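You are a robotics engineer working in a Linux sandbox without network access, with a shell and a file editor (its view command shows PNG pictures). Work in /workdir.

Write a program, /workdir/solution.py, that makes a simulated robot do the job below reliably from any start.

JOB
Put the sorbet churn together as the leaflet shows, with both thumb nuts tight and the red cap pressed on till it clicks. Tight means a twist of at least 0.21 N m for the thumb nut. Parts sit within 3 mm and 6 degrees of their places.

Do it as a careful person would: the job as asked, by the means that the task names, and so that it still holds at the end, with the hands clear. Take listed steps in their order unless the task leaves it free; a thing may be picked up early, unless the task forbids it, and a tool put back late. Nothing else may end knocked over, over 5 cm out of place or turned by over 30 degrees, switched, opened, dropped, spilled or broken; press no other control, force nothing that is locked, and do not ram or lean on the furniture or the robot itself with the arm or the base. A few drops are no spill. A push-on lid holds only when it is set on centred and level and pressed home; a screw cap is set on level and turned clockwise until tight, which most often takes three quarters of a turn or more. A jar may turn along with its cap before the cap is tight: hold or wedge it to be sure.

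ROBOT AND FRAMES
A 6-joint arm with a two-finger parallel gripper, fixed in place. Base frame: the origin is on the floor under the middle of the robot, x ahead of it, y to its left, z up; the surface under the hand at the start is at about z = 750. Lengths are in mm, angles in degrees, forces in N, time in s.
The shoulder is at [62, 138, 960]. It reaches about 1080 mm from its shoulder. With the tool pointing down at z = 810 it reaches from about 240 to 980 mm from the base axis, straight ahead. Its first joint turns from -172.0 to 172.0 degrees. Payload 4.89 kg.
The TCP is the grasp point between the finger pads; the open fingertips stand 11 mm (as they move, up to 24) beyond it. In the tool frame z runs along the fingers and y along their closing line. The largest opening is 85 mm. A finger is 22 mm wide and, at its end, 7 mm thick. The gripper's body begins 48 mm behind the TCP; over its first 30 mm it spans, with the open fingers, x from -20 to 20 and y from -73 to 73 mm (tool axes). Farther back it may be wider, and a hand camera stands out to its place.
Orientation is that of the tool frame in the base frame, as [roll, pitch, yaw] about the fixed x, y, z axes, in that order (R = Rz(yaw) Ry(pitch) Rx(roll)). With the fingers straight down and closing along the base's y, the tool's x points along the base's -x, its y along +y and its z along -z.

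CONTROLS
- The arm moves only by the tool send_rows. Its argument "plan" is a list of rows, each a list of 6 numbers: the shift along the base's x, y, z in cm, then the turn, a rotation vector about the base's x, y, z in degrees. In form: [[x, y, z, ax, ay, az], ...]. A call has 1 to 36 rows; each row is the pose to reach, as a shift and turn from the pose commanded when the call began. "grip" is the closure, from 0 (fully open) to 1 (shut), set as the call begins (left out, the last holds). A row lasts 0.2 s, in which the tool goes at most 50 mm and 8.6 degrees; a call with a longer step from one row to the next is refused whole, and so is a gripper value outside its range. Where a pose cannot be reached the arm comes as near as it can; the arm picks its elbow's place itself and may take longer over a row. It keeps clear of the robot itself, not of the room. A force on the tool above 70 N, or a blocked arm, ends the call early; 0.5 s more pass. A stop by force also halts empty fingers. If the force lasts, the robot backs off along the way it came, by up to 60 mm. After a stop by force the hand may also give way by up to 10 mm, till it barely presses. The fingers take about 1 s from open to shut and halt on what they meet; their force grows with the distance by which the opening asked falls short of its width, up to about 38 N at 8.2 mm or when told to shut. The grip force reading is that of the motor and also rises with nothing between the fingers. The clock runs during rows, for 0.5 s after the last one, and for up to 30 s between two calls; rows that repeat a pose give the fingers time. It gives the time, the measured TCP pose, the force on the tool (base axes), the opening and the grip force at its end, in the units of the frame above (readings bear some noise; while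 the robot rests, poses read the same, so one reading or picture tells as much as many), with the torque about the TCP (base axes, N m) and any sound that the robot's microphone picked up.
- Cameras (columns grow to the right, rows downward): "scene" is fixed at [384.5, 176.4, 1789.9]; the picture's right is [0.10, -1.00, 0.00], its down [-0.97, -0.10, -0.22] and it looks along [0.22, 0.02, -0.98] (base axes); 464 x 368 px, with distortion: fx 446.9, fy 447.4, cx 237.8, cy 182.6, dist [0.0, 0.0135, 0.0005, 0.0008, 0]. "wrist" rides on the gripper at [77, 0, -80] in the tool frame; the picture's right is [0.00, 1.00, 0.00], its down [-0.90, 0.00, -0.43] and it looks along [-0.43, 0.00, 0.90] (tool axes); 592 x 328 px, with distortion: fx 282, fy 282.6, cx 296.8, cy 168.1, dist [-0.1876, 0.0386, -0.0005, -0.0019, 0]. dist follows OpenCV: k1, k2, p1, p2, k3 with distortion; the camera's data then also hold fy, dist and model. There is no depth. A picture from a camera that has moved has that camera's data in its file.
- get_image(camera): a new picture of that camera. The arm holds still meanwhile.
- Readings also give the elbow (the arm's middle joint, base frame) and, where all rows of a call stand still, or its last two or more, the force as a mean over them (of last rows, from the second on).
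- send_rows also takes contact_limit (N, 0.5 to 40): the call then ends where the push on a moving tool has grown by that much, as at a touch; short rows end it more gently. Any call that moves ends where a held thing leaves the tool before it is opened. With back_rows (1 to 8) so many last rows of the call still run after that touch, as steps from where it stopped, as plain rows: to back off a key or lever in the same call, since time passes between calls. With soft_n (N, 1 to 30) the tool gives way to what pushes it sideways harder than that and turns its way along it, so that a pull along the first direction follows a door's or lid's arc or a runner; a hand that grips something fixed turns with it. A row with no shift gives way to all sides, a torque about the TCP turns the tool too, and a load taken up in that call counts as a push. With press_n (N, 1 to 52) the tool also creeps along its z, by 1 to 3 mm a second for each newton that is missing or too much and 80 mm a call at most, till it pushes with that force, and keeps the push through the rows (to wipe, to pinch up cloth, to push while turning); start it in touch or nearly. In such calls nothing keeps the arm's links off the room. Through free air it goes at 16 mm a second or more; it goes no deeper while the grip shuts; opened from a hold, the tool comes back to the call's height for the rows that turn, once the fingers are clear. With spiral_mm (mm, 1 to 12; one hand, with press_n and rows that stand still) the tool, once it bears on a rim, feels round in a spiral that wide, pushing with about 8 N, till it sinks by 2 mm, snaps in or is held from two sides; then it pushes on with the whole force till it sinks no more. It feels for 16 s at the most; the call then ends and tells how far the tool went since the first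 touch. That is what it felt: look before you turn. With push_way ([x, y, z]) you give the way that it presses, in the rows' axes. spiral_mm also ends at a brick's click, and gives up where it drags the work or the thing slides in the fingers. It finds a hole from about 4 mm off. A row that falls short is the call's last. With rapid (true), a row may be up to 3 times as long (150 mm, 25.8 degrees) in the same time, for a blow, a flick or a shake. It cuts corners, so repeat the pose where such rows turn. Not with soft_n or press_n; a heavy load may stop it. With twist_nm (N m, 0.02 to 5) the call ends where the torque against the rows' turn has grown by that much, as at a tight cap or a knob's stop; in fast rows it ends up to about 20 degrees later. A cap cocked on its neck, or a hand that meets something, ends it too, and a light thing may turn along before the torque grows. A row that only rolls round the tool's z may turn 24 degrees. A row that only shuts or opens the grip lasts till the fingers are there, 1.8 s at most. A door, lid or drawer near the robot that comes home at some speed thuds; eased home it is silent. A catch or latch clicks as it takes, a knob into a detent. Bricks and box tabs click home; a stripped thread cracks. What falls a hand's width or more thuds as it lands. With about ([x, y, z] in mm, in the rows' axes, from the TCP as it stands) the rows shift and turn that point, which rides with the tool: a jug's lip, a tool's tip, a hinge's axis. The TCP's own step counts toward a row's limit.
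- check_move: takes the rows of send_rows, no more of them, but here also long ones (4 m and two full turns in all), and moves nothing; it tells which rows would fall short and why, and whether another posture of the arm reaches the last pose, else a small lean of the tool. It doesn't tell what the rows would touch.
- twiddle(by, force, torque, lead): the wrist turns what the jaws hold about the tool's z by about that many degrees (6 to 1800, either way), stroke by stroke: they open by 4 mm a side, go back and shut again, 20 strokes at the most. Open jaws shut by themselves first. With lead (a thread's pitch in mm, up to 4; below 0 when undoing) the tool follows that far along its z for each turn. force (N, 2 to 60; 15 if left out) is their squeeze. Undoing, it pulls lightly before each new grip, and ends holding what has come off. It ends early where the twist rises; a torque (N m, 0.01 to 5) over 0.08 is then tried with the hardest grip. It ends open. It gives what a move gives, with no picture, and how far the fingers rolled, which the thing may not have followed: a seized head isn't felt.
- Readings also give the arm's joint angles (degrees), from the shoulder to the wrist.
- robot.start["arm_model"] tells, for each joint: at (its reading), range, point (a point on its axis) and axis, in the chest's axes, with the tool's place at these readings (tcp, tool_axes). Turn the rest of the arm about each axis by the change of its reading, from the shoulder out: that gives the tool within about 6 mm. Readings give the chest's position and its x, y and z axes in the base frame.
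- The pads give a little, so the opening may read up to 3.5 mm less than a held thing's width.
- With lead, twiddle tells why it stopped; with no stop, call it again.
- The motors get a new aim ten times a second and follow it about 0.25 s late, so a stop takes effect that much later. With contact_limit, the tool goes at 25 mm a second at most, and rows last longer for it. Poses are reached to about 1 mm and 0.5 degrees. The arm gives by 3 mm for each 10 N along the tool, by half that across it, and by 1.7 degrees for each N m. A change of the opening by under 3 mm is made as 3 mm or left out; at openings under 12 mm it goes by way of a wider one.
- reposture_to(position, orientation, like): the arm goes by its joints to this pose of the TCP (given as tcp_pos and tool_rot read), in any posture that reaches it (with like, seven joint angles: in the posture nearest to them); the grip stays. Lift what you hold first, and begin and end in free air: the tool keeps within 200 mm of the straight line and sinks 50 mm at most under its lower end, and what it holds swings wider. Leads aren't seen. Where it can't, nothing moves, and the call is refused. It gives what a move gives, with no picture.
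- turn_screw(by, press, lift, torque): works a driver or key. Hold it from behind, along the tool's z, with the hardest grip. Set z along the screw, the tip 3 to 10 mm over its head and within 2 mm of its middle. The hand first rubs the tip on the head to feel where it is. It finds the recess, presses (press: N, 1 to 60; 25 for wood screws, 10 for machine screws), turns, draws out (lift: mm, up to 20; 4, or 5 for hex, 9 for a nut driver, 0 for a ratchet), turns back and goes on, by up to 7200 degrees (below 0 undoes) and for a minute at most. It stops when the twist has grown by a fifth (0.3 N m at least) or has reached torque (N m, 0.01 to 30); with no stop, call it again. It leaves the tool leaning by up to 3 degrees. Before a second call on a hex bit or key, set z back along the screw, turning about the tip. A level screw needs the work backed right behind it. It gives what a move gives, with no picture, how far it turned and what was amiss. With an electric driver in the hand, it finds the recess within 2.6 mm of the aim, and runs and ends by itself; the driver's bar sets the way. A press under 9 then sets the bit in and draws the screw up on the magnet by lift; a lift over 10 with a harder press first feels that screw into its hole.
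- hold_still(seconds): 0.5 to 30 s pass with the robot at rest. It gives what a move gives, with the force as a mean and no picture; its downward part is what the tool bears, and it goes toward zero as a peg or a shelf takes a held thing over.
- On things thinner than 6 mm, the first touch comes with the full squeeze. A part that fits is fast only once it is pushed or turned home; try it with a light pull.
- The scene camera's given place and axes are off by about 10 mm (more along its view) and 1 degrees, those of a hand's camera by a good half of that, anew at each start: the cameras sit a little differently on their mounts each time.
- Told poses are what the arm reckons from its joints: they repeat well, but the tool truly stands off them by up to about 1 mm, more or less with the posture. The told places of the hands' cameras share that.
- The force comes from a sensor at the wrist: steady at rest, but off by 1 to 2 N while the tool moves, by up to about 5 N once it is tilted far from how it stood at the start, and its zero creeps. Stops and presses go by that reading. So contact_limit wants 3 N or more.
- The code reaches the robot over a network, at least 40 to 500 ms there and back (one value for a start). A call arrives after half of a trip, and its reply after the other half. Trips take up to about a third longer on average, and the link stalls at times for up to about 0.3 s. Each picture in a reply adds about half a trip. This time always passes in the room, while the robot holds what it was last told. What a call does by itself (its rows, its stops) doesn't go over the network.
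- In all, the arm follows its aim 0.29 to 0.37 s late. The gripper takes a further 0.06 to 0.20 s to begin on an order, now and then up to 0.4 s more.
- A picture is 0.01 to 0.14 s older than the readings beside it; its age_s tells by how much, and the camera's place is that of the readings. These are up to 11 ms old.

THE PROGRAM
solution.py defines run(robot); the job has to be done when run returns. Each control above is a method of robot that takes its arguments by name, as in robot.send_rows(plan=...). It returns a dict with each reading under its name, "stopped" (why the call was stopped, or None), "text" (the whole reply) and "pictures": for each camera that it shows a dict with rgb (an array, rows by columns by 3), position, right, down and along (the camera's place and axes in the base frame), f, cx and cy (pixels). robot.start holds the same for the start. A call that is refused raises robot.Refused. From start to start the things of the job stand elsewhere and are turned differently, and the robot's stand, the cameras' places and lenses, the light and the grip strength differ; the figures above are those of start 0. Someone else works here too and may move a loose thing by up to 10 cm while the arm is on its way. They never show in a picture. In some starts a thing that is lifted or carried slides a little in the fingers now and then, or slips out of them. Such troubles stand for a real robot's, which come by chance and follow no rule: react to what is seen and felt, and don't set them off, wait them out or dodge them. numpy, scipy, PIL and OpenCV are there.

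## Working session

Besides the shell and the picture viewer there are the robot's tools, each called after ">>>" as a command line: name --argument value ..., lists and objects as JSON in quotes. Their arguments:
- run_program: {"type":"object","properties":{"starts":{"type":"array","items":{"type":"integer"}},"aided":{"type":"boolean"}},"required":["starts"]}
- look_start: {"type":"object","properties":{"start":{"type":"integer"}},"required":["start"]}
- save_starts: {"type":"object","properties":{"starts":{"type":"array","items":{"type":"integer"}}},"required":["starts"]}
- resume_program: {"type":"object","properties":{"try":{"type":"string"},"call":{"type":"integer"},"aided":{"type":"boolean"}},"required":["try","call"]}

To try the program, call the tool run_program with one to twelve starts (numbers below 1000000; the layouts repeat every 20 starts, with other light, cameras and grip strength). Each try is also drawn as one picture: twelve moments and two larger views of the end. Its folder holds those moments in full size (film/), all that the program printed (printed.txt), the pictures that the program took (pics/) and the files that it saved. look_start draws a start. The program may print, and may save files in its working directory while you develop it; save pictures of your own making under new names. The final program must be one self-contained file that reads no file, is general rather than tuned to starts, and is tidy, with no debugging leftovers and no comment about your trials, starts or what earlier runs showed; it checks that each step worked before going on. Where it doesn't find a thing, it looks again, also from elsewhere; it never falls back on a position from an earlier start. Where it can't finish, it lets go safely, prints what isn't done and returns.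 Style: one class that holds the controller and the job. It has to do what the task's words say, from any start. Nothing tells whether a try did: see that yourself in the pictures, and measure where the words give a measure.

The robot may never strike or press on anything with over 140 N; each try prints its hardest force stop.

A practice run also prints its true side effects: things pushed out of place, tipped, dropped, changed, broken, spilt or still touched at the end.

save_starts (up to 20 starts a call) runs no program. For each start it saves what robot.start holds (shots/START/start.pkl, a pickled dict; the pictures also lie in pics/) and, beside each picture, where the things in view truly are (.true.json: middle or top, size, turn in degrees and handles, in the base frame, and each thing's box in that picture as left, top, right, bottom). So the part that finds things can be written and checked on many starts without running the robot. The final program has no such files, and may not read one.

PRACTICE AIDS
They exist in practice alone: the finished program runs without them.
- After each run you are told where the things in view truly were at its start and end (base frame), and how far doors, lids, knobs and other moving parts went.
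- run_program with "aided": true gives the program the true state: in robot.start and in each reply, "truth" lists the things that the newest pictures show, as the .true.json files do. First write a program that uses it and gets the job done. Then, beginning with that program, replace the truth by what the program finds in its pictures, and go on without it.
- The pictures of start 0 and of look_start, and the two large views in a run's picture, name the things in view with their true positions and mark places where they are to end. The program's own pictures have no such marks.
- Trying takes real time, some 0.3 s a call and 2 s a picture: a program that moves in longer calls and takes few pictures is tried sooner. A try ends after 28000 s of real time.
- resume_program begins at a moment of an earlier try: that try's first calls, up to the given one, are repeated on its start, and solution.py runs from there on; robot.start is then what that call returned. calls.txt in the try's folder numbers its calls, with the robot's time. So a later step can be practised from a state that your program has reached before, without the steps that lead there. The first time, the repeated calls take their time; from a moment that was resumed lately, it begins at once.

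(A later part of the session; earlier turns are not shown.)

```bash
cd /workdir/dev; cat vision.py detect.py
```

```text
# Fitting shapes to pictures

def project(lens, points):
    """The pixels of points in the camera's frame; those outside the lens's field fall far off."""
    k1, k2, p1, p2, k3 = lens["dist"]
    depth = np.maximum(points[..., 2], 1.0)
    x, y = points[..., 0] / depth, points[..., 1] / depth
    r2 = x * x + y * y
    radial = np.where(r2 < 3.5, 1 + r2 * (k1 + r2 * (k2 + r2 * k3)), 5.0)
    u = x * radial + 2 * p1 * x * y + p2 * (r2 + 2 * x * x)
    v = y * radial + 2 * p2 * x * y + p1 * (r2 + 2 * y * y)
    return np.stack([lens["f"] * u + lens["cx"], lens["fy"] * v + lens["cy"]], -1)


def sample(image, pixels):
    """The image at a two-dimensional array of pixels."""
    return cv2.remap(image, pixels.astype(np.float32), None, cv2.INTER_LINEAR, borderMode=cv2.BORDER_REPLICATE)


def in_frame(view, pixels, margin=3):
    size = np.array(view.rgb.shape[1::-1])
    return np.all((pixels > margin) & (pixels < size - 1 - margin), axis=-1)


def opponents(rgb):
    """Brightness and two colour differences, the latter stressed since shadows leave them alone."""
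    mix = np.array([[0.3, 0.5, 0.2], [0.9, -0.9, 0.0], [0.45, 0.45, -0.9]], np.float32)
    return rgb @ mix.T


def edge_field(rgb):
    """The direction of edges as cosine and sine of twice its angle, fading out where they are weak."""
    image = opponents(cv2.GaussianBlur(rgb, (0, 0), 0.7))
    gx, gy = cv2.Sobel(image, cv2.CV_32F, 1, 0) / 8, cv2.Sobel(image, cv2.CV_32F, 0, 1) / 8
    xx, yy, xy = (gx * gx).sum(-1), (gy * gy).sum(-1), (gx * gy).sum(-1)
    floor = 3 * np.median(xx + yy) + (0.025 * image[..., 0] + 0.5) ** 2
    return np.dstack([xx - yy, 2 * xy]) / (xx + yy + floor)[..., None]


def camera_pose(picture):
    pose = shift(*picture["position"])
    axes = np.stack([picture["right"], picture["down"], picture["along"]], axis=1)
    pose[:3, :3] = Rotation.from_matrix(axes).as_matrix()
    return pose


def make_view(picture, tool, hand, gains):
    """A picture of the wrist camera; hand lists the solids that ride along in front of it."""
    rgb = (picture["rgb"] * gains).astype(np.float32)
    return SimpleNamespace(rgb=rgb, lens=picture, tool=tool, hand=hand, edges=edge_field(rgb))


def hidden(points, eye, solids, margin):
    """Which points the solids, grown by the margin, hide from the eye."""
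    result = np.zeros(len(points), bool)
    for solid in solids:
        room = solid.faces[:, 3] + margin - points @ solid.faces[:, :3].T
        rate = (eye - points) @ solid.faces[:, :3].T + 1e-9
        enter = np.where(rate < 0, room / rate, 0).max(axis=1)
        leave = np.where(rate > 0, room / rate, 1).min(axis=1)
        result |= enter < leave
    return result


def unhidden(points, pose, view, mount, others):
    """Which points of a part at this pose neither the fingers nor other parts hide."""
    camera = view.tool @ mount
    seen = in_frame(view, project(view.lens, apply(inv(camera) @ pose, points)))
    for solids, place, margin in [(view.hand, view.tool, 0.8)] + [(MODELS[n].solids, p, -0.5) for n, p in others]:
        seen &= ~hidden(apply(inv(place) @ pose, points), apply(inv(place), camera[:3, 3]), solids, margin)
    return seen


def visible_edges(part, pose, view, mount, others):
    """The points on a part's edges that a view shows, and the normals of these edges in the picture."""
    to_camera = inv(view.tool @ mount) @ pose
    eye = inv(to_camera)[:3, 3]
    edges = np.vstack([part.edges] + [outlines(cylinder, eye) for cylinder in part.rods])
    seen = ~hidden(edges[:, :3], eye, part.solids, -0.2) & unhidden(edges[:, :3], pose, view, mount, others)
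    points, directions = edges[seen, :3], edges[seen, 3:]
    along = project(view.lens, apply(to_camera, points + directions)) - project(view.lens, apply(to_camera, points))
    length = np.linalg.norm(along, axis=1)
    long_enough = length > 0.15 * np.median(length) if len(length) else length > 0
    return points[long_enough], (along[:, ::-1] * (1, -1) / (length[:, None] + 1e-9))[long_enough]


def search(part, poses, offsets, views, mount, others=(), blur=1.0, reluctance=0.003):
    """Of these poses, each shifted by each offset, the one whose edges match best.

    Where the pictures leave it open, the first pose and no offset are preferred.
    """
    fields = [cv2.GaussianBlur(view.edges, (0, 0), blur) if blur else view.edges for view in views]
    best = (-1.0, poses[0])
    for pose in poses:
        total, count = np.zeros(len(offsets)), 10
        for view, field in zip(views, fields):
            points, normals = visible_edges(part, pose, view, mount, others)
            if len(points):
                to_camera = inv(view.tool @ mount)
                spots = apply(to_camera @ pose, points) + (offsets @ to_camera[:3, :3].T)[:, None]
                doubled = np.c_[normals[:, 0] ** 2 - normals[:, 1] ** 2, 2 * normals[:, 0] * normals[:, 1]]
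                total += np.einsum("knc,nc->k", sample(field, project(view.lens, spots)), doubled)
                count += len(points)
        score = total / count - reluctance * (np.linalg.norm(offsets, axis=1) + np.linalg.norm(between(poses[0], pose)[3:]))
        if score.max() > best[0]:
            best = (score.max(), shift(*offsets[score.argmax()]) @ pose)
    return best[1]


def nearest_edges(view, pixels, normals, reach):
    """How far along each normal the picture's edge lies, in pixels, and how clear it is (0 to 1)."""
    steps = np.arange(-2 * reach - 1, 2 * reach + 1.1, 0.5)
    line = pixels[:, None] + normals[:, None] * steps[:, None]
    aside = (normals[:, ::-1] * (1, -1))[:, None]
    profile = opponents(sum(sample(view.rgb, line + k * aside) for k in (-1, 0, 1)) / 3)
    slope = np.linalg.norm(profile[:, 3:] - profile[:, :-3], axis=2) / 1.5
    steps = steps[:-3] + 0.75
    left, middle, right = slope[:, :-2], slope[:, 1:-1], slope[:, 2:]
    merit = np.where((middle >= left) & (middle > right), middle, 0) * np.exp(-0.5 * (steps[1:-1] / reach) ** 2)
    at = np.arange(len(pixels)), merit.argmax(axis=1)
    fraction = (left[at] - right[at]) / np.minimum(left[at] - 2 * middle[at] + right[at], -1e-6) / 2
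    floor = 0.04 * profile[..., 0].mean(axis=1) + 2
    return steps[1:-1][at[1]] + 0.5 * np.clip(fraction, -0.5, 0.5), merit[at] ** 2 / (merit[at] ** 2 + floor ** 2)


def fit(items, views, mount, others=(), mount_spread=(0,) * 6):
    """Fits the poses of parts, and with mount_spread the camera's mount too, to the edges in the views.

    Each item is (model, pose, spread); a spread tells how far the pose may be off along and about its own
    axes (mm, degrees). Returns the poses, the mount, and for each part the share of its edges found in place.
    """
    scale = np.array([spread for _, _, spread in items] + [mount_spread], float)
    state, shares = np.zeros(scale.shape), np.zeros(len(items))
    for reach in (2.5, 2.0, 1.5, 1.2, 1.0, 1.0):
        rows, gaps, weights, clarity, owners = [], [], [], [], []
        for (k, (part, start, _)), view in product(enumerate(items), views):
            def pixels_at(state):
                to_camera = inv(view.tool @ mount @ nudge(state[-1] * scale[-1])) @ start @ nudge(state[k] * scale[k])
                return project(view.lens, apply(to_camera, points))

            points, normals = visible_edges(part, start @ nudge(state[k] * scale[k]), view,
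                                            mount @ nudge(state[-1] * scale[-1]),
                                            [(name, pose) for name, pose in others if pose is not start])
            if len(points):
                pixels, slopes = pixels_at(state), np.zeros((len(points), *state.shape))
                for owner, axis in product((k, -1), range(6)):
                    if scale[owner, axis]:
                        trial = state.copy()
                        trial[owner, axis] += 0.01
                        slopes[:, owner, axis] = np.sum((pixels_at(trial) - pixels) * normals, axis=1) / 0.01
                gap, clear = nearest_edges(view, pixels, normals, reach)
                rows.append(slopes.reshape(len(points), -1))
                gaps.append(gap)
                weights.append(clear * min(1.0, 60 / len(points)))
                clarity.append(clear)
                owners.append(np.full(len(points), k))
        if not rows:
            break
        rows, gaps, weights, clarity, owners = (np.concatenate(pieces) for pieces in (rows, gaps, weights, clarity, owners))
        step = np.zeros(state.size)
        for _ in range(4):
            weighted = rows.T * weights / (1 + ((gaps - rows @ step) / (0.5 * reach)) ** 2)
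            step = np.linalg.solve(weighted @ rows + np.eye(state.size), weighted @ gaps - state.ravel())
        state += step.reshape(state.shape)
        in_place = clarity * (np.abs(gaps - rows @ step) < 0.8)
        shares = np.bincount(owners, in_place, len(items)) / (np.bincount(owners, minlength=len(items)) + 10)
    changes = [nudge(six) for six in state * scale]
    return [start @ change for (_, start, _), change in zip(items, changes)], mount @ changes[-1], shares


def refine(part, pose, spread, views, mount, others=()):
    """One part's fitted pose, and the share of its edges found in place."""
    poses, _, shares = fit([(part, pose, np.multiply(spread, (1, 1, 1, 1, 1, part.symmetry > 0)))], views, mount, others)
    return poses[0], shares[0]
# Finding things on the table

TABLE_Z = 750.0
HUES = {"wood": (0.28, -0.37, 0.13), "green": (-0.53, -0.26, 0.22), "blue": (-0.51, 0.3, 0.2),
        "brass": (0.23, -0.9, 0.25), "red": (1.02, -0.07, 0.4), "grey": (-0.05, 0.05, 0.14),
        "black": (-0.05, 0.07, 0.2)}


def white_balance(views, mount):
    """The gains of red, green and blue that make the middle of the table look grey in the views."""
    table, colours = np.array(list(product(range(520, 800, 8), range(0, 480, 8), [TABLE_Z]))), []
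    for view in views:
        pixels = project(view.lens, apply(inv(view.tool @ mount), table))
        colours.append(sample(view.rgb, pixels[None])[0, in_frame(view, pixels)])
    colour = np.median(np.vstack(colours), axis=0) + 1
    return colour[1] / colour


def likeness(colour, rgb, view):
    """How well pixels of a view fit a named colour (0 to 1). Black is darker than the bright part of the view."""
    if colour == "busy":
        return cv2.GaussianBlur(np.linalg.norm(edge_field(rgb), axis=2), (0, 0), 1.5)
    logs = np.log(rgb + 12)
    red, blue, width = HUES[colour]
    off = (logs[..., 0] - logs[..., 1] - red) ** 2 + (logs[..., 2] - logs[..., 1] - blue) ** 2
    fit = np.exp(-0.5 * off / width ** 2)
    if colour == "black":
        fit *= np.clip((np.log(np.percentile(view.rgb, 75) + 12) - logs[..., 1] - 0.2) / 0.35, 0, 1)
    return fit


def colour_match(part, pose, views, mount, others=()):
    """The mean fit of a part's colours at this pose."""
    fits = []
    for view in views:
        to_camera = inv(view.tool @ mount) @ pose
        for colour, points in part.colours:
            seen = unhidden(points, pose, view, mount, others) & ~hidden(points, inv(to_camera)[:3, 3], part.solids, -1.5)
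            if colour != "busy" and seen.any():
                pixels = project(view.lens, apply(to_camera, points[seen]))
                fits += list(likeness(colour, sample(view.rgb, pixels[None]), view)[0])
    return np.sum(fits) / (len(fits) + 2)


def uncovered(view, mount, others):
    """A mask of the pixels that show neither the fingers nor the given parts."""
    mask = np.ones(view.rgb.shape[:2], np.float32)
    for solids, pose in [(view.hand, view.tool)] + [(MODELS[name].solids, pose) for name, pose in others]:
        for solid in solids:
            a, b = solid.corners[:, None, None], solid.corners[None, :, None]
            filled = (a + (b - a) * np.linspace(0, 1, 5 if len(a) > 8 else 20)[:, None]).reshape(-1, 3)
            points = apply(inv(view.tool @ mount) @ pose, filled)
            points = points[np.hypot(points[:, 0], points[:, 1]) < 1.85 * points[:, 2]]
            if len(points) > 2:
                cv2.fillConvexPoly(mask, cv2.convexHull(project(view.lens, points).round().astype(np.int32)), 0)
    mask[[0, -1]] = mask[:, [0, -1]] = 0
    return cv2.erode(mask, np.ones((5, 5)))


def candidates(part, views, mount, others, count=4, cell=2.0):
    """The likeliest poses of a part that stands on the table, from level maps merged over the views."""
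    grid = np.mgrid[330:1130:cell, -350:850:cell].transpose(1, 2, 0).astype(np.float32)
    masks = [uncovered(view, mount, others) for view in views]

    def merged(z, feature):
        points = np.dstack([grid, np.full(grid.shape[:2], TABLE_Z + z, np.float32)])
        total, weights = 0.0, 0.15
        for view, mask in zip(views, masks):
            inside = apply(inv(view.tool @ mount), points).astype(np.float32)
            pixels = project(view.lens, inside)
            weight = (sample(mask, pixels) * np.clip(350 / np.linalg.norm(inside, axis=2), 0, 1.2) ** 2)[..., None]
            total = total + weight * np.atleast_3d(feature(sample(view.rgb, pixels), view))
            weights = weights + weight
        return total / weights

    level, edge_terms, colour_terms = part.level, [], []
    for z in set(level[:, 2]):
        layer = cv2.GaussianBlur(merged(z, lambda rgb, _: edge_field(rgb)), (0, 0), 0.6)
        rows = level[level[:, 2] == z]
        edge_terms.append((layer[..., 0] + 1j * layer[..., 1], rows[:, 0] + 1j * rows[:, 1], rows[:, 3] + 1j * rows[:, 4]))
    for colour, points in part.colours:
        colour_terms.append((merged(points[0, 2], partial(likeness, colour))[..., 0], points[:, 0] + 1j * points[:, 1]))

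    def score(turns, gather):
        """The match, averaged over turns that are given as complex factors."""
        edges = sum(gather(layer, np.outer(turns, places), np.outer(turns, ways) ** 2) for layer, places, ways in edge_terms)
        colours = sum(gather(layer, np.outer(turns, places), 1 / len(places)) for layer, places in colour_terms)
        return (edges / len(level) / len(turns) + 0.1) * (colours / len(colour_terms) / len(turns)) ** 2

    def steps(places):
        return np.round(np.stack([places.real.ravel(), places.imag.ravel()]) / cell).astype(int)

    def everywhere(layer, places, weights):
        half = np.abs(steps(places)).max()
        kernel = np.zeros((2 * half + 1,) * 2, complex)
        np.add.at(kernel, tuple(half + steps(places)), np.ravel(weights))
        real, imaginary = (cv2.filter2D(np.float32(side(layer)), -1, side(kernel).copy(), borderType=cv2.BORDER_CONSTANT)
                           for side in (np.real, np.imag))
        return real - imaginary

    def at_likely(layer, places, weights):
        cells = np.ravel_multi_index(likely[:, :, None] + steps(places)[:, None], layer.shape, mode="clip")
        return np.sum(layer.ravel()[cells] * np.ravel(weights), axis=1).real

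    yaws = np.arange(0, max(part.symmetry, 1), np.degrees(3 / np.hypot(level[:, 0], level[:, 1]).max()))
    turns = np.exp(1j * np.radians(yaws))
    overall = score(turns, everywhere)
    likely = np.array(np.unravel_index(np.argsort(-overall, axis=None)[:1500], overall.shape))
    scores = np.array([score([one], at_likely) for one in turns])
    spots, best, poses = grid[tuple(likely)], scores.max(axis=0), []
    while len(poses) < count and best.max() > 0:
        k = best.argmax()
        poses.append(shift(*spots[k], TABLE_Z) @ turn("z", yaws[scores[:, k].argmax()]))
        best[np.linalg.norm(spots - spots[k], axis=1) < 22] = 0
    return poses


def offset_grid(reach, step):
    ways = np.arange(-reach, reach + 1e-6, step)
    return np.array(list(product(ways, ways, [0.0])))


def settle_pose(part, pose, views, mount, others, reach, swing):
    """The best pose on the same level within reach (mm) and swing (degrees), with its edge and colour match."""
    size = np.hypot(part.edges[:, 0], part.edges[:, 1]).max()
    step = min(np.degrees(1.2 / size), 4.0)
    half = round(min(swing, part.symmetry / 2) / step)
    poses = [pose @ turn("z", k * step) for k in sorted(range(-half, half + 1), key=abs)]
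    pose = search(part, poses, offset_grid(reach, 1.0), views, mount, others)
    pose, share = refine(part, pose, (2, 2, 0, 0, 0, 4), views, mount, others)
    return pose, share, colour_match(part, pose, views, mount, others)


def mouth_first(pose, views, mount, others):
    """The pose of the fallen canister with x toward its mouth, which looks uneven while its bottom looks even."""
    disc = np.vstack([np.c_[ring(radius, corners=radius), np.zeros(radius)] for radius in (10, 20, 31)])

    def unevenness(end):
        face, total = end @ shift(50, 0, 40) @ turn("y", 90), 0.0
        for view in views:
            eye, seen = apply(inv(face), (view.tool @ mount)[:3, 3]), unhidden(disc, face, view, mount, others)
            facing = eye[2] / np.linalg.norm(eye)
            if facing > 0.2 and seen.mean() > 0.5:
                pixels = project(view.lens, apply(inv(view.tool @ mount) @ face, disc[seen]))
                brightness = sample(cv2.GaussianBlur(opponents(view.rgb)[..., 0], (0, 0), 1), pixels[None])
                total += facing ** 2 * np.log(brightness.std() / brightness.mean() / 0.09 + 0.01)
        return total

    return max(pose, pose @ turn("z", 180), key=unevenness)


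def feature_rays(views):
    """For pairs of views, the rays in the camera's frame of the spots that look alike in both."""
    sift, found, pairs = cv2.SIFT_create(contrastThreshold=0.02, enable_precise_upscale=True), [], []
    for view in views:
        spots, looks = sift.detectAndCompute(opponents(view.rgb)[..., 0].clip(0, 255).astype(np.uint8), None)
        if len(spots) < 5:
            continue
        lens = view.lens
        matrix = np.array([[lens["f"], 0, lens["cx"]], [0, lens["fy"], lens["cy"]], [0, 0, 1]])
        flat = cv2.undistortPointsIter(np.array([[spot.pt] for spot in spots]), matrix, np.array(lens["dist"], float),
                                       None, None, (cv2.TERM_CRITERIA_COUNT, 20, 0))[:, 0]
        rays = np.c_[flat, np.ones(len(flat))] / np.sqrt(1 + np.sum(flat ** 2, axis=1))[:, None]
        for other, other_rays, other_looks in found:
            alike = np.array([(a.queryIdx, a.trainIdx) for a, b in cv2.BFMatcher().knnMatch(looks, other_looks, 2)
                              if a.distance < 0.75 * b.distance])
            if len(alike) and np.linalg.norm(between(view.tool, other.tool)[:3]) > 40:
                pairs.append((view, rays[alike[:, 0]], other, other_rays[alike[:, 1]]))
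        found.append((view, rays, looks))
    return pairs


def crossings(pairs, mount):
    """Where the paired rays come nearest, and by what angle (radians) they miss each other."""
    points, misses = [], []
    for view, rays, other, other_rays in pairs:
        first, second = view.tool @ mount, other.tool @ mount
        a, b, base = rays @ first[:3, :3].T, other_rays @ second[:3, :3].T, second[:3, 3] - first[:3, 3]
        across, plane_a, plane_b = np.cross(a, b), np.cross(base, a), np.cross(base, b)
        points.append(first[:3, 3] + a * (np.sum(plane_b * across, 1) / (np.sum(across ** 2, 1) + 1e-12))[:, None])
        misses.append(across @ base / np.sqrt(np.sum(plane_a ** 2 + plane_b ** 2, 1)))
    return np.vstack(points), np.concatenate(misses)


def rough_mount(pairs, told):
    """The camera's mount that makes the paired rays meet. Its place along the tool cannot be told this way."""
    def mount(five):
        return moved(told, np.insert(five, 2, 0))

    def residuals(five):
        return np.r_[300 * crossings(pairs, mount(five))[1], five / (12, 12, 2, 2, 2)]

    five = np.zeros(5)
    for scale in (3.0, 1.0, 0.5):
        five = least_squares(residuals, five, loss="cauchy", f_scale=scale).x
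    return mount(five)


def find_leaflet(pairs, views, mount):
    """The pose of the leaflet, the slanted face that holds most of the matched spots; or None."""
    points, misses = crossings(pairs, mount)
    points = points[(np.abs(misses) < 0.005) & (points[:, 2] > TABLE_Z + 8) & (points[:, 2] < TABLE_Z + 270)]
    most, pose = 20, None
    for yaw in np.arange(-45, 45.1, 0.5):
        local = apply(turn("z", -yaw), points)
        feet = local[:, 0] - LEAFLET_SLANT * (local[:, 2] - TABLE_Z)
        counts = np.searchsorted(np.sort(feet), feet + 5) - np.searchsorted(np.sort(feet), feet - 5)
        if len(points) and counts.max() > most:
            most, on = counts.max(), np.abs(feet - feet[counts.argmax()]) < 5
            pose = turn("z", yaw) @ shift(np.median(feet[on]), np.median(local[on, 1]), TABLE_Z) @ turn("x", 90)
    if pose is None:
        return None
    offsets = np.array([(x, 0, z) for x in np.arange(-12, 12.1, 2) for z in np.arange(-160, 160.1, 2)]) @ pose[:3, :3].T
    poses = [pose @ turn("y", angle) for angle in np.arange(-3, 3.1, 0.75)]
    return search(MODELS["leaflet"], poses, offsets, views, mount, (), 1.5, 0)
```

```bash
cd /workdir/dev; cat plan.py; sed -n 1,420p job.py
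```

```text
# Clearances and paths

def beads(start, end, radius):
    """Balls along a line, as rows of middle and radius."""
    count = int(np.linalg.norm(np.subtract(end, start)) / radius) + 2
    return np.c_[np.linspace(start, end, count), np.full(count, radius)]


def carried(pose, balls):
    return np.c_[apply(pose, balls[:, :3]), balls[:, 3]]


@lru_cache
def hand_balls(opening):
    """Balls that fill the gripper and its camera, in the tool frame."""
    y, z = opening / 2, fingertip(opening)
    finger = np.vstack([beads((x, y + 3.75, z - 3.75), (x, y + 3.75, z - 37), 3.75) for x in (-7.3, 0, 7.3)]
                       + [beads((x, y + 7.5, z - 20), (x, y + 24, z - 51), 7.5) for x in (-4, 4)]
                       + [beads((x, y + 24, z - 51), (x, 60, -85), 9) for x in (-5, 5)]
                       + [beads((x, y + 8, z - 46), (x, 13, -77), 7) for x in (-12, 12)])
    return np.vstack([finger, finger * (1, -1, 1, 1), beads((0, -35, -80), (0, 35, -80), 20),
                      np.c_[ring(25, corners=10), np.tile((-93, 13), (10, 1))], beads((0, 0, -115), (0, 0, -295), 44),
                      beads((50, 0, -118), (78, 0, -97), 24)]
                     + [beads((-42, y, -87), (-42, y, -107), 18) for y in (-10, 10)])


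FOREARM_BALLS = np.vstack([beads((0, 7, 0), (0, 7, FOREARM - 30), 72), (0, 7, FOREARM, 76)])
WRIST_BALLS = np.vstack([beads((0, -10, 0), (0, SIDE, 0), 62), beads((-15, SIDE, 0), (WRIST, SIDE, 0), 60)])


@lru_cache
def part_balls(kind):
    """Points on a part's edges and corners, and balls that fill it."""
    solids = MODELS[kind].solids
    points = np.vstack([MODELS[kind].edges[::4, :3]] + [solid.corners for solid in solids])
    spans = zip(points.min(axis=0), points.max(axis=0))
    grid = np.array(list(product(*(np.arange(low + 3, high, 13) for low, high in spans))))
    depth = np.max([np.min(solid.faces[:, 3] - grid @ solid.faces[:, :3].T, axis=1) for solid in solids], axis=0)
    return np.vstack([np.c_[points, np.zeros(len(points))], np.c_[grid, depth][depth > 0]])


def gap(balls, things):
    """The least distance between the balls and things that are given as (kind, pose)."""
    least = np.inf
    for kind, pose in things:
        points = apply(inv(pose), balls[:, :3])
        near = np.linalg.norm(points, axis=1) - balls[:, 3] < MODELS[kind].size + 50
        for solid in MODELS[kind].solids if near.any() else ():
            over = points[near] @ solid.faces[:, :3].T - solid.faces[:, 3]
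            aside, along = np.maximum(over[:, :-2].max(axis=1), 0), np.maximum(over[:, -2:].max(axis=1), 0)
            least = min(least, np.min(np.hypot(aside, along) + np.minimum(over.max(axis=1), 0) - balls[near, 3]))
    return least


def clearance(tool, load, things, slack=0.0):
    """How far the arm, with these balls on its tool, keeps from the things; -inf out of reach."""
    joints = joints_for(tool, slack)
    if joints is None:
        return -np.inf
    _, elbow, pitch, _, _ = links(joints)
    balls = np.vstack([carried(tool, load), carried(elbow, FOREARM_BALLS), carried(pitch, WRIST_BALLS)])
    if np.min(balls[:, 2] - balls[:, 3]) < TABLE_Z - 1:
        return -1.0
    return min(gap(balls, things), 50.0)


def raised(pose, height):
    return shift(z=height) @ pose


def straight(start, end, step):
    """The poses of a straight move in steps of at most that many mm, or a quarter as many degrees."""
    way = between(start, end)
    count = int(max(np.linalg.norm(way[:3]), 4 * np.linalg.norm(way[3:])) / step) + 1
    return [moved(start, way * (k + 1) / count) for k in range(count)]


def by_joints(start, end):
    """The poses of a move that turns all joints evenly, in steps that fit a row."""
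    first, last = joints_for(start, slack=20), joints_for(end, slack=20)
    count = int(np.linalg.norm(between(start, end)[:3]) / 40) + 1
    while True:
        poses = [links(first + (last - first) * k / count)[-1] for k in range(1, count)] + [end]
        steps = np.array([between(a, b) for a, b in zip([start] + poses, poses)])
        if np.linalg.norm(steps[:, :3], axis=1).max() < 40 and np.linalg.norm(steps[:, 3:], axis=1).max() < 8:
            return poses
        count += 1 + count // 8


def lifted_to(pose, load, level, draw_in):
    """A reachable pose whose load clears a level, drawn in toward the arm's root by at least so much."""
    balls = carried(pose, load)
    pose = raised(pose, max(0.0, level - np.min(balls[:, 2] - balls[:, 3])))
    inward = ROOT[:2, 3] - pose[:2, 3]
    options = (shift(*inward / np.linalg.norm(inward) * way) @ pose for way in np.arange(draw_in, 300, 15))
    return next((option for option in options if joints_for(option) is not None), None)


def route(start, end, load, things):
    """The poses of a path that keeps well clear of the things, or None."""
    wanted = min(25.0, clearance(end, load, things) - 2)
    if wanted < -2:
        return None
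    near = np.linalg.norm(between(start, end)[:2]) < 100
    levels = ([0] if near else []) + [TABLE_Z + height for height in (175, 210, 250, 290)]
    best = (0.0, None)
    for draw_in, level in product((0, 60, 150), levels):
        stations = [start, lifted_to(start, load, level, draw_in), lifted_to(end, load, level, draw_in), end]
        if any(station is None for station in stations):
            continue
        poses = [pose for a, b in zip(stations, stations[1:]) if not np.allclose(a, b) for pose in by_joints(a, b)] or [end]
        room = min(clearance(pose, load, things, slack=20) for pose in poses)
        if room >= wanted:
            return poses
        best = max(best, (room, poses), key=lambda option: option[0])
    return best[1]
# Handling the parts

TILTS = (0, 15, -15, 25, -25, 30, -30, 35, -35, 40, -40, 45, -45)


def handling(width, floor, seat=0, entry=15, aside=None, yaws=range(0, 360, 15), spots=(0,), tilts=(0, 15, -15), rolls=(0,),
             short=0, wiggle=0, mistaken=()):
    """How a part is handled.

    It is gripped where it is width wide, with no finger lower than floor, at the first of the spots along its x
    and with the tool at one of the yaws and tilts; at need also at the other spots, and rolled about a lying part.
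    In the churn its foot comes to the height seat; it first meets something at the height entry, and stays short
    of its seat until it is fastened. With the hand shifted by aside, the camera sees past it. wiggle is how far
    it is turned when feeling for its place; mistaken lists turns that look much the same.
    """
    return SimpleNamespace(width=width, floor=floor, seat=seat, entry=entry, aside=aside, yaws=yaws, spots=spots,
                           tilts=tilts, rolls=rolls, short=short, wiggle=wiggle, mistaken=mistaken,
                           opening=min(width + 14, 85))


HANDLING = {
    "canister": handling(80, 80, 14, 160, (-55, 0), tilts=TILTS),
    "dasher": handling(10, 103, 17.5, 160, (-55, 0), tilts=TILTS),
    "lid": handling(25.5, 11.5, 107, 169, (-55, 0)),
    "bridge": handling(36, 4, 125, 169, (-50, 38), (0, 180), (0, -40, -60, 70, -80, 85), (0,), wiggle=0.5, mistaken=(180,)),
    "nut": handling(28, 4, 141, 157, (-35, 0), range(15, 360, 30), tilts=(0,), short=6),
    "large gear": handling(23.6, 9.5, 141, 169, (-45, 0), np.arange(11.25, 360, 22.5), wiggle=5, mistaken=range(15, 90, 15)),
    "cap": handling(17.7, 2.5, 161, 169, (-30, 0), short=1),
    "small gear": handling(18.5, 14, 141, 171, (-35, 0), np.arange(22.5, 360, 45), wiggle=7, mistaken=(30, 60)),
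    "crank": handling(24.8, 2, 178, 197, (-35, 0), (0, 180, 25, -25, 155, -155), wiggle=4),
    "fallen canister": handling(80, 26.6, yaws=(0, 180), spots=(32, 0, -32), tilts=(45, -45), rolls=(0, 20, -20, 35, -35)),
    "fallen dasher": handling(52.3, 38, yaws=(0, 180), spots=(-10, -48, 8), tilts=(45, -45), rolls=(0, 15, -15)),
    "balanced dasher": handling(71, 22.7, yaws=(0, 180), spots=(-10, -48, 8), tilts=(45, -45), rolls=(0, 15, -15)),
    "fallen bridge": handling(7, 24, spots=(0, -30, 25, -60, 65)),
    "fallen small gear": handling(18.5, 1, yaws=(0, 180), spots=(1, 8), tilts=(50, -50)),
    "left-lying crank": handling(20, 1, yaws=(0, 180), tilts=(45, -45)),
    "right-lying crank": handling(20, 1, yaws=(0, 180), tilts=(45, -45)),
}
SURVEY = [(470, -60, 0), (480, 250, 0), (440, 560, 10), (640, 520, 30), (760, 430, -30), (730, 330, 90), (700, 200, 0),
          (760, 150, -90), (700, -60, 0)]
PLAINEST_FIRST = ("pail", "bridge", "lid", "large gear", "crank", "cap", "canister", "dasher", "nut", "nut", "small gear")


class Trouble(Exception):
    """The job cannot go on."""


class Setback(Trouble):
    """A step did not work out, but may after a new look round."""


def tool_pose(reading):
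    pose = shift(*reading["tcp_pos"])
    pose[:3, :3] = Rotation.from_euler("xyz", reading["tool_rot"], degrees=True).as_matrix()
    return pose


def levelled(pose, height):
    return shift(*pose[:2, 3], height) @ turn("z", yaw_of(pose))


def backed(tool, way):
    return tool @ shift(z=-way)


def grasp_pose(spec, spot, yaw, tilt, roll=0):
    """The tool's pose in the frame of the part that it grips."""
    height = spec.floor + 8 * np.cos(np.radians(tilt)) + 11 * abs(np.sin(np.radians(tilt)))
    axis = shift(z=spec.floor + 13.4)
    pinch = axis @ turn("x", roll) @ inv(axis) @ shift(spot, 0, height) @ turn("z", yaw) @ turn("y", tilt)
    return backed(pinch @ DOWN, fingertip(spec.width) - 8)


@lru_cache
def clean_grasps(kind, freely):
    """The usual grasps of a part, or all, in which nothing but the pads meets it; each with its cost."""
    spec, grasps = HANDLING[kind], []
    choices = (spec.spots, spec.yaws, TILTS, spec.rolls) if freely else (spec.spots[:1], spec.yaws, spec.tilts, (0,))
    for spot, yaw, tilt, roll in product(*choices):
        grasp = grasp_pose(spec, spot, yaw, tilt, roll)
        opened, closing = (carried(grasp, hand_balls(opening)) for opening in (spec.opening, spec.width + 4))
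        if (min(gap(opened, [(kind, np.eye(4))]), np.min(opened[:, 2] - opened[:, 3])) > 0.5
                and np.all(cdist(MODELS[kind].edges[:, :3], closing[:, :3]) > closing[:, 3])):
            grasps.append((grasp, 0.4 * (abs(tilt) + abs(roll)) - 0.1 * tilt + abs(spot) / 20))
    return grasps


class Churn:
    def __init__(self, robot):
        self.robot, self.reading = robot, robot.start
        self.aim = tool_pose(robot.start)
        self.mount = self.told_mount = inv(self.aim) @ camera_pose(robot.start["pictures"]["wrist"])
        self.things, self.built, self.gains = [], [], np.ones(3)
        self.held = self.in_hand = self.held_width = self.work_area = None
        self.clicked = False

    # Moving

    @property
    def tool(self):
        return tool_pose(self.reading)

    @property
    def opening(self):
        return float(np.clip(round(self.reading["grip_width"]), 0, 85))

    def others(self, *left_out):
        """The things that stand about, as (kind, pose)."""
        return [(thing.kind, thing.pose) for thing in self.things if all(thing is not one for one in (self.held, *left_out))]

    def load(self):
        balls = hand_balls(self.opening)
        return np.vstack([balls, carried(self.in_hand, part_balls(self.held.kind))]) if self.held else balls

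    def send(self, poses, **options):
        """Moves through the poses and tells whether it came to the end."""
        for first in range(0, len(poses), 20):
            chunk = poses[first:first + 20]
            rows = [(between(self.aim, pose) * (0.1, 0.1, 0.1, 1, 1, 1)).tolist() for pose in chunk]
            self.reading = self.robot.send_rows(plan=rows, **options)
            self.aim = self.tool if self.reading["stopped"] else chunk[-1]
            self.clicked |= any(sound in self.reading.get("heard", "") for sound in ("snap", "click"))
            if self.held:
                self.check_grip()
            if self.reading["stopped"]:
                return False
        return True

    def check_grip(self):
        """Notices when the held part has gone, or has slid on till the fingers hold it by a thinner place."""
        if "left the tool" in (self.reading["stopped"] or ""):
            lost, self.held = self.held, None
            raise Setback(f"the {lost.kind} has slipped out of the fingers")
        if self.reading["grip_width"] < self.held_width - 5:
            self.held_width = self.reading["grip_width"]
            self.start_over("has slid in the fingers")

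    def glide(self, goal, step=20.0, **options):
        return self.send(straight(self.aim, goal, step) + [goal], **options)

    def meets(self, goal, force, step=1.2):
        """Shifts the tool toward the goal till something pushes back with that force, and tells whether anything did."""
        start, way = self.aim, goal[:3, 3] - self.aim[:3, 3]
        if self.glide(goal, step, contact_limit=force):
            return False
        self.aim = shift(*way * (between(start, self.tool)[:3] @ way) / (way @ way)) @ start
        return True

    def travel(self, goal):
        poses = route(self.aim, goal, self.load(), self.others())
        if poses is None:
            raise Setback("there is no clear way")
        if not self.send(poses + [goal] * 2):
            raise Setback(f"the arm was stopped: {self.reading['stopped']}")

    def roomiest(self, stations):
        """The first of the poses with room to spare, or else the one with the most room."""
        return max(stations, key=lambda station: min(5, clearance(station, self.load(), self.others())))

    def set_opening(self, opening):
        self.send([self.aim] * 2, grip=float(np.clip(1 - opening / 85, 0, 1)))
        self.send([self.aim] * 2)

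    def home_in(self, goal, within=0.25):
        """Goes to a nearby pose in free air. Each move ends a little off, so it comes again till it is close."""
        self.glide(goal, 10)
        for attempt in range(10):
            error = between(self.tool, goal)
            if np.linalg.norm(error[:2]) < within + 0.03 * attempt and np.abs(error[3:]).max() < 0.35:
                break
            aim = moved(self.aim, error / (attempt + 2))
            detour = shift(2.5 * np.cos(2.4 * attempt), 2.5 * np.sin(2.4 * attempt), 1) @ aim
            self.send([detour, aim, aim])

    # Seeing

    def hand(self):
        """The solids of the fingers and of what they hold, in the tool frame."""
        solids = MODELS[self.held.kind].solids if self.held else ()
        return fingers(self.opening) + [placed(solid, self.in_hand) for solid in solids]

    def look(self):
        picture = self.robot.get_image(camera="wrist")["pictures"]["wrist"]
        tool = camera_pose(picture) @ inv(self.told_mount)
        tool[:3, 3] = self.reading["tcp_pos"]
        return make_view(picture, tool, self.hand(), self.gains)

    def surveys(self):
        """Yields views of the whole table, then more and more of them, taken from other places."""
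        views = []
        for dx, dy, dyaw in ((0, 0, 0), (-40, 70, 40), (-10, -70, -40)):
            for x, y, yaw in SURVEY:
                station = shift(x + dx, y + dy, TABLE_Z + 295) @ turn("z", yaw + dyaw) @ DOWN
                if clearance(station, self.load(), self.others()) > 15:
                    self.travel(station)
                    views.append(self.look())
            yield views

    def matches(self, part, views, others):
        """The likeliest poses of a part on the table, each with its edge and colour match."""
        matches = [settle_pose(part, pose, views, self.mount, others, 12.0, 6.0)
                   for pose in candidates(part, views, self.mount, others)]
        return sorted((match for match in matches if match[2] > 0.3), key=lambda match: -match[1] * match[2])

    def close_views(self, part, pose, count=1):
        """So many views from close over a part, as far as the hand can get there."""
        top, views = max(solid.corners[:, 2].max() for solid in part.solids), []
        over = shift(*pose[:3, 3] + (0, 0, top)) @ turn("z", np.degrees(np.arctan2(pose[1, 3], pose[0, 3])))
        for (way, lean), yaw in product(((0, 0), (60, 0), (0, 20), (0, 35)), (0, 60, -60, 120, -120)):
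            station = over @ turn("y", -lean) @ shift(-way, 0, 80) @ turn("z", yaw) @ DOWN
            if len(views) < count and clearance(station, self.load(), self.others()) > 12:
                self.travel(station)
                views.append(self.look())
        return views

    def find(self, part, views, others):
        """How well the best match for a part on the table fits, and its pose or None. Weak ones get a closer look."""
        matches = [match for match in self.matches(part, views, others) if match[1] > 0.2]
        if matches and matches[0][1] < 0.4:
            matches = [settle_pose(part, pose, self.close_views(part, pose) or views, self.mount, others, 14.0, 30.0)
                       for pose, _, _ in matches]
        return max(((share * colour, pose) for pose, share, colour in matches if share > 0.28 and colour > 0.3),
                   key=lambda match: match[0], default=(0.0, None))

    def take_stock(self):
        """Finds all things, and on the way the colour of the light and how the camera sits on the hand."""
        for views in self.surveys():
            gains = white_balance(views, self.mount)
            self.gains *= gains
            for view in views:
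                view.rgb *= gains
            pairs = feature_rays(views)
            self.mount = rough_mount(pairs, self.mount)
            items = [(MODELS[kind], pose, (3, 3, 0, 0, 0, 2)) for kind in ("pail", "bridge", "lid")
                     for pose, _, _ in self.matches(MODELS[kind], views, ())[:1]]
            for heights in ((-8, 0, 8), (0,)):
                fits = [fit(items, views, raised(self.mount, height), (), (4, 4, 4, 0.5, 0.5, 0.5)) for height in heights]
                poses, self.mount, _ = max(fits, key=lambda result: result[2].sum())
                items = [(part, pose, spread) for (part, _, spread), pose in zip(items, poses)]
            leaflet = find_leaflet(pairs, views, self.mount)
            self.things, missing = [] if leaflet is None else [SimpleNamespace(kind="leaflet", pose=leaflet)], []
            for kind in PLAINEST_FIRST:
                _, pose = self.find(MODELS[kind], views, self.others())
                if pose is None:
                    missing.append(kind)
                else:
                    self.things.append(SimpleNamespace(kind=kind, pose=pose))
            if not missing:
                return
        raise Trouble(f"not to be seen: {', '.join(missing)}")

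    def calibrate(self):
        """Fits the camera's mount to close views of a flat part from several sides."""
        for thing in self.named("large gear") + self.named("lid") + self.named("crank") + self.named("bridge"):
            x, y = thing.pose[:2, 3]
            stations = [shift(x, y, TABLE_Z + height) @ turn("z", np.degrees(np.arctan2(y, x)) + yaw) @ DOWN
                        for height, yaw in ((150, -120), (150, 0), (150, 100), (70, 100), (70, 0), (70, -120))]
            stations, views = [station for station in stations if clearance(station, self.load(), self.others()) > 12], []
            for station in stations if len(stations) >= 5 else ():
                self.travel(station)
                views.append(self.look())
                if not self.locate(thing, views[-1:]):
                    self.look_again(thing)
                    break
            if len(views) >= 5 and self.locate(thing, views):
                for _ in range(2):
                    items = [(MODELS[thing.kind], thing.pose, (3, 3, 0, 0, 0, 2))]
                    (thing.pose,), self.mount, _ = fit(items, views, self.mount, self.others(), (2, 2, 2, 0.4, 0.4, 0.4))
                return

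    def locate(self, thing, views, reach=5.0, swing=8.0, least_share=0.3):
        """Updates the pose of a thing that is about where it was, and tells whether it is."""
        part, others = MODELS[thing.kind], self.others(thing)
        pose, share, colour = settle_pose(part, thing.pose, views, self.mount, others, reach, swing)
        if share < least_share * (0.7 if thing.kind == "fallen small gear" else 1) or colour < 0.2:
            return False
        if thing.kind == "fallen canister":
            pose = mouth_first(pose, views, self.mount, others)
        turned = [refine(part, pose @ turn("z", yaw), (1, 1, 0, 0, 0, 1), views, self.mount, others)
                  for yaw in HANDLING[thing.kind].mistaken]
        thing.pose = max([(pose, share)] + turned, key=lambda match: match[1])[0]
        return True

    def locate_churn(self, views, anywhere=False):
        """Updates the poses of the pail and all that is fitted to it, and tells whether they were found."""
        pail, others = self.built[0].pose, self.others(*self.built)
        whole = combined([(MODELS[thing.kind], inv(pail) @ thing.pose) for thing in self.built])
        pose, share, _ = settle_pose(whole, pail, views, self.mount, others, 7.0, 6.0)
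        if share < 0.3:
            pose = self.find(whole, views, others)[1] if anywhere else None
            if pose is None:
                return False
            pose = pose @ turn("z", 180 * (abs(wrap(yaw_of(pose) - yaw_of(pail))) > 90))
        for thing in self.built:
            thing.pose = pose @ inv(pail) @ thing.pose
        return True

    def locate_held(self, view, spread=(0.3, 0.1, 0.3, 0.1, 0.3, 0.3)):
        """Updates the pose of the part in the hand; returns how far it has slid or turned, infinity if it is not seen."""
        views, held = [SimpleNamespace(**{**vars(view), "hand": fingers(self.opening)})], MODELS[self.held.kind]
        grasp = inv(self.in_hand)
        pinch = shift(*apply(grasp, (0, 0, fingertip(self.opening) - 8))) @ turn("z", yaw_of(grasp @ DOWN))
        part, start = combined([(held, inv(pinch))], held.symmetry), view.tool @ self.in_hand @ pinch
        pose, share = refine(part, start, spread, views, self.mount)
        slides = np.array([(x, 0, z) for x in np.arange(-1.6, 1.7, 0.8) for z in np.arange(-24, 4.1, 0.8)]) @ start[:3, :3].T
        turns = [start @ turn(axis, angle) for axis, most in (("y", 30), ("z", 12))
                 for angle in sorted(np.arange(-most, most + 1, 1.5), key=abs)]
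        slid = search(part, turns, slides, views, self.mount, (), 1.5)
        slid, slid_share = refine(part, slid, (0.4, 0.1, 1.5, 0.1, 1, 1), views, self.mount)
        if max(share, slid_share) < 0.33:
            return np.inf
        way = np.linalg.norm(between(pose, slid))
        has_slid = slid_share > share + (0.2 if self.held.kind in RESTS else 0.08) and way > 1.2
        self.in_hand = inv(view.tool) @ (slid if has_slid else pose) @ inv(pinch)
        view.hand = self.hand()
        return way * has_slid

    def follow_held(self, view):
        """Tells whether the held part has slid a little. If it has slid far, it is put down to be gripped anew."""
        way = self.locate_held(view)
        if way > 12:
            self.start_over("has slid in the fingers")
        return way > 0

    def recognise(self, thing, views, others):
        """Looks for a thing all over the table, standing or lying; updates it and tells whether it was found."""
        best = 0.0
        for kind in postures(thing.kind):
            score, pose = self.find(MODELS[kind], views, others)
            if score > best:
                best, thing.kind, thing.pose = score, kind, pose
        if best:
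            self.locate(thing, views)
        return best > 0

    def look_again(self, wanted):
        """Surveys the table anew and notes what has been moved; tells whether the wanted thing was found."""
        for views in self.surveys():
            loose = [thing for thing in self.unfitted() if thing is not self.held]
            astray = [thing for thing in loose if not self.locate(thing, views, 2.0, 2.0, 0.4)]
            found = self.locate_churn(views, anywhere=True)
            for thing in astray:
                if self.recognise(thing, views, self.others(*astray)):
                    astray = [other for other in astray if other is not thing]
            if found and all(thing is not wanted for thing in astray):
                return True
        if not found:
            raise Trouble("the pail is not to be seen")
        return False

    def look_at_seat(self, thing, seat):
        """Tells whether a part has dropped onto its place in the churn, and if so notes its pose."""
        kind = upright(thing.kind)
        part, others, rise = MODELS[kind], self.others(thing), min(HANDLING[kind].entry - HANDLING[kind].seat, 45)
        views = self.close_views(part, raised(seat, rise), 3)
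        offsets = np.vstack([offset_grid(3, 1.0) + (0, 0, height) for height in np.arange(0, rise + 1)])
        turns = [seat @ turn("z", yaw) for yaw in np.arange(0, max(part.symmetry, 1), 3)]
        pose = search(part, turns, offsets, views, self.mount, others, reluctance=0)
        pose, share = refine(part, pose, (1, 1, 1, 0, 0, 2), views, self.mount, others)
        if share < 0.35 or colour_match(part, pose, views, self.mount, others) < 0.2:
            return False
        thing.kind, thing.pose = kind, pose
        return True

    def named(self, kind):
        return [thing for thing in self.things if thing.kind == kind]

    def unfitted(self):
        return [thing for thing in self.things if thing.kind in HANDLING and all(thing is not one for one in self.built)]

    # Picking up

    def grasps(self, thing, pose, freely=False):
        """Yields the grasps that the hand has room for with a part at this pose, each with its cost."""
        hand, others = hand_balls(HANDLING[thing.kind].opening), self.others(thing)
        for grasp, cost in clean_grasps(thing.kind, freely):
            joints = joints_for(pose @ grasp)
            if joints is not None:
                room = min(clearance(backed(pose @ grasp, way), hand, others) for way in (0, 20, 40, 60))
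                if room > (1 if freely else 3):
                    yield grasp, cost + abs(joints[5]) / 100 - min(room, 14)

    def first_fitting(self, thing, grasps, goals):
        """The first of the grasps that lets the part be put at one of the goals, or None."""
        return next((grasp for grasp, _ in grasps if any(self.room_to_put(thing, goal, grasp) > 1 for goal in goals)), None)

    def choose_grasp(self, thing, goals, freely=False):
        return self.first_fitting(thing, sorted(self.grasps(thing, thing.pose, freely), key=lambda option: option[1]), goals)

    def room_to_put(self, thing, goal, grasp):
        """The hand's clearance while it brings a part down to the goal and lets go."""
        spec, tool = HANDLING[thing.kind], goal @ grasp
        return min(clearance(pose, hand_balls(spec.opening), self.others(thing))
                   for pose in (tool, backed(tool, 45), raised(tool, spec.entry - spec.seat + 15)))

    def pick(self, thing, goals, freely=False):
        """Picks a part up so that it can be put at one of the goals; tells whether there is such a grasp."""
        spec, views = HANDLING[thing.kind], []
        grasp = self.choose_grasp(thing, goals, freely)
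        if grasp is None:
            return False
        self.set_opening(spec.opening)
        for ways in ((120, 90, 60), (45,)):
            self.travel(self.roomiest([backed(thing.pose @ grasp, way) for way in ways]))
            views.append(self.look())
            before = thing.pose
            if not (self.locate(thing, views[-1:]) and self.locate(thing, views)):
                raise Setback(f"the {thing.kind} is not where it was")
            if np.linalg.norm(between(before, thing.pose)[3:]) > 8:
                grasp = self.choose_grasp(thing, goals, freely)
                if grasp is None:
                    return False
        if np.linalg.norm(between(self.aim, backed(thing.pose @ grasp, 45))) > 10:
            self.travel(backed(thing.pose @ grasp, 45))
        self.home_in(backed(thing.pose @ grasp, 45), 0.4)
        if self.meets(self.aim @ shift(z=45), 6, 3):
            self.glide(backed(self.aim, 40), 6)
            raise Setback(f"the fingers met something by the {thing.kind}")
        self.set_opening(spec.width - 10)
        if abs(self.reading["grip_width"] - spec.width) > 3:
```

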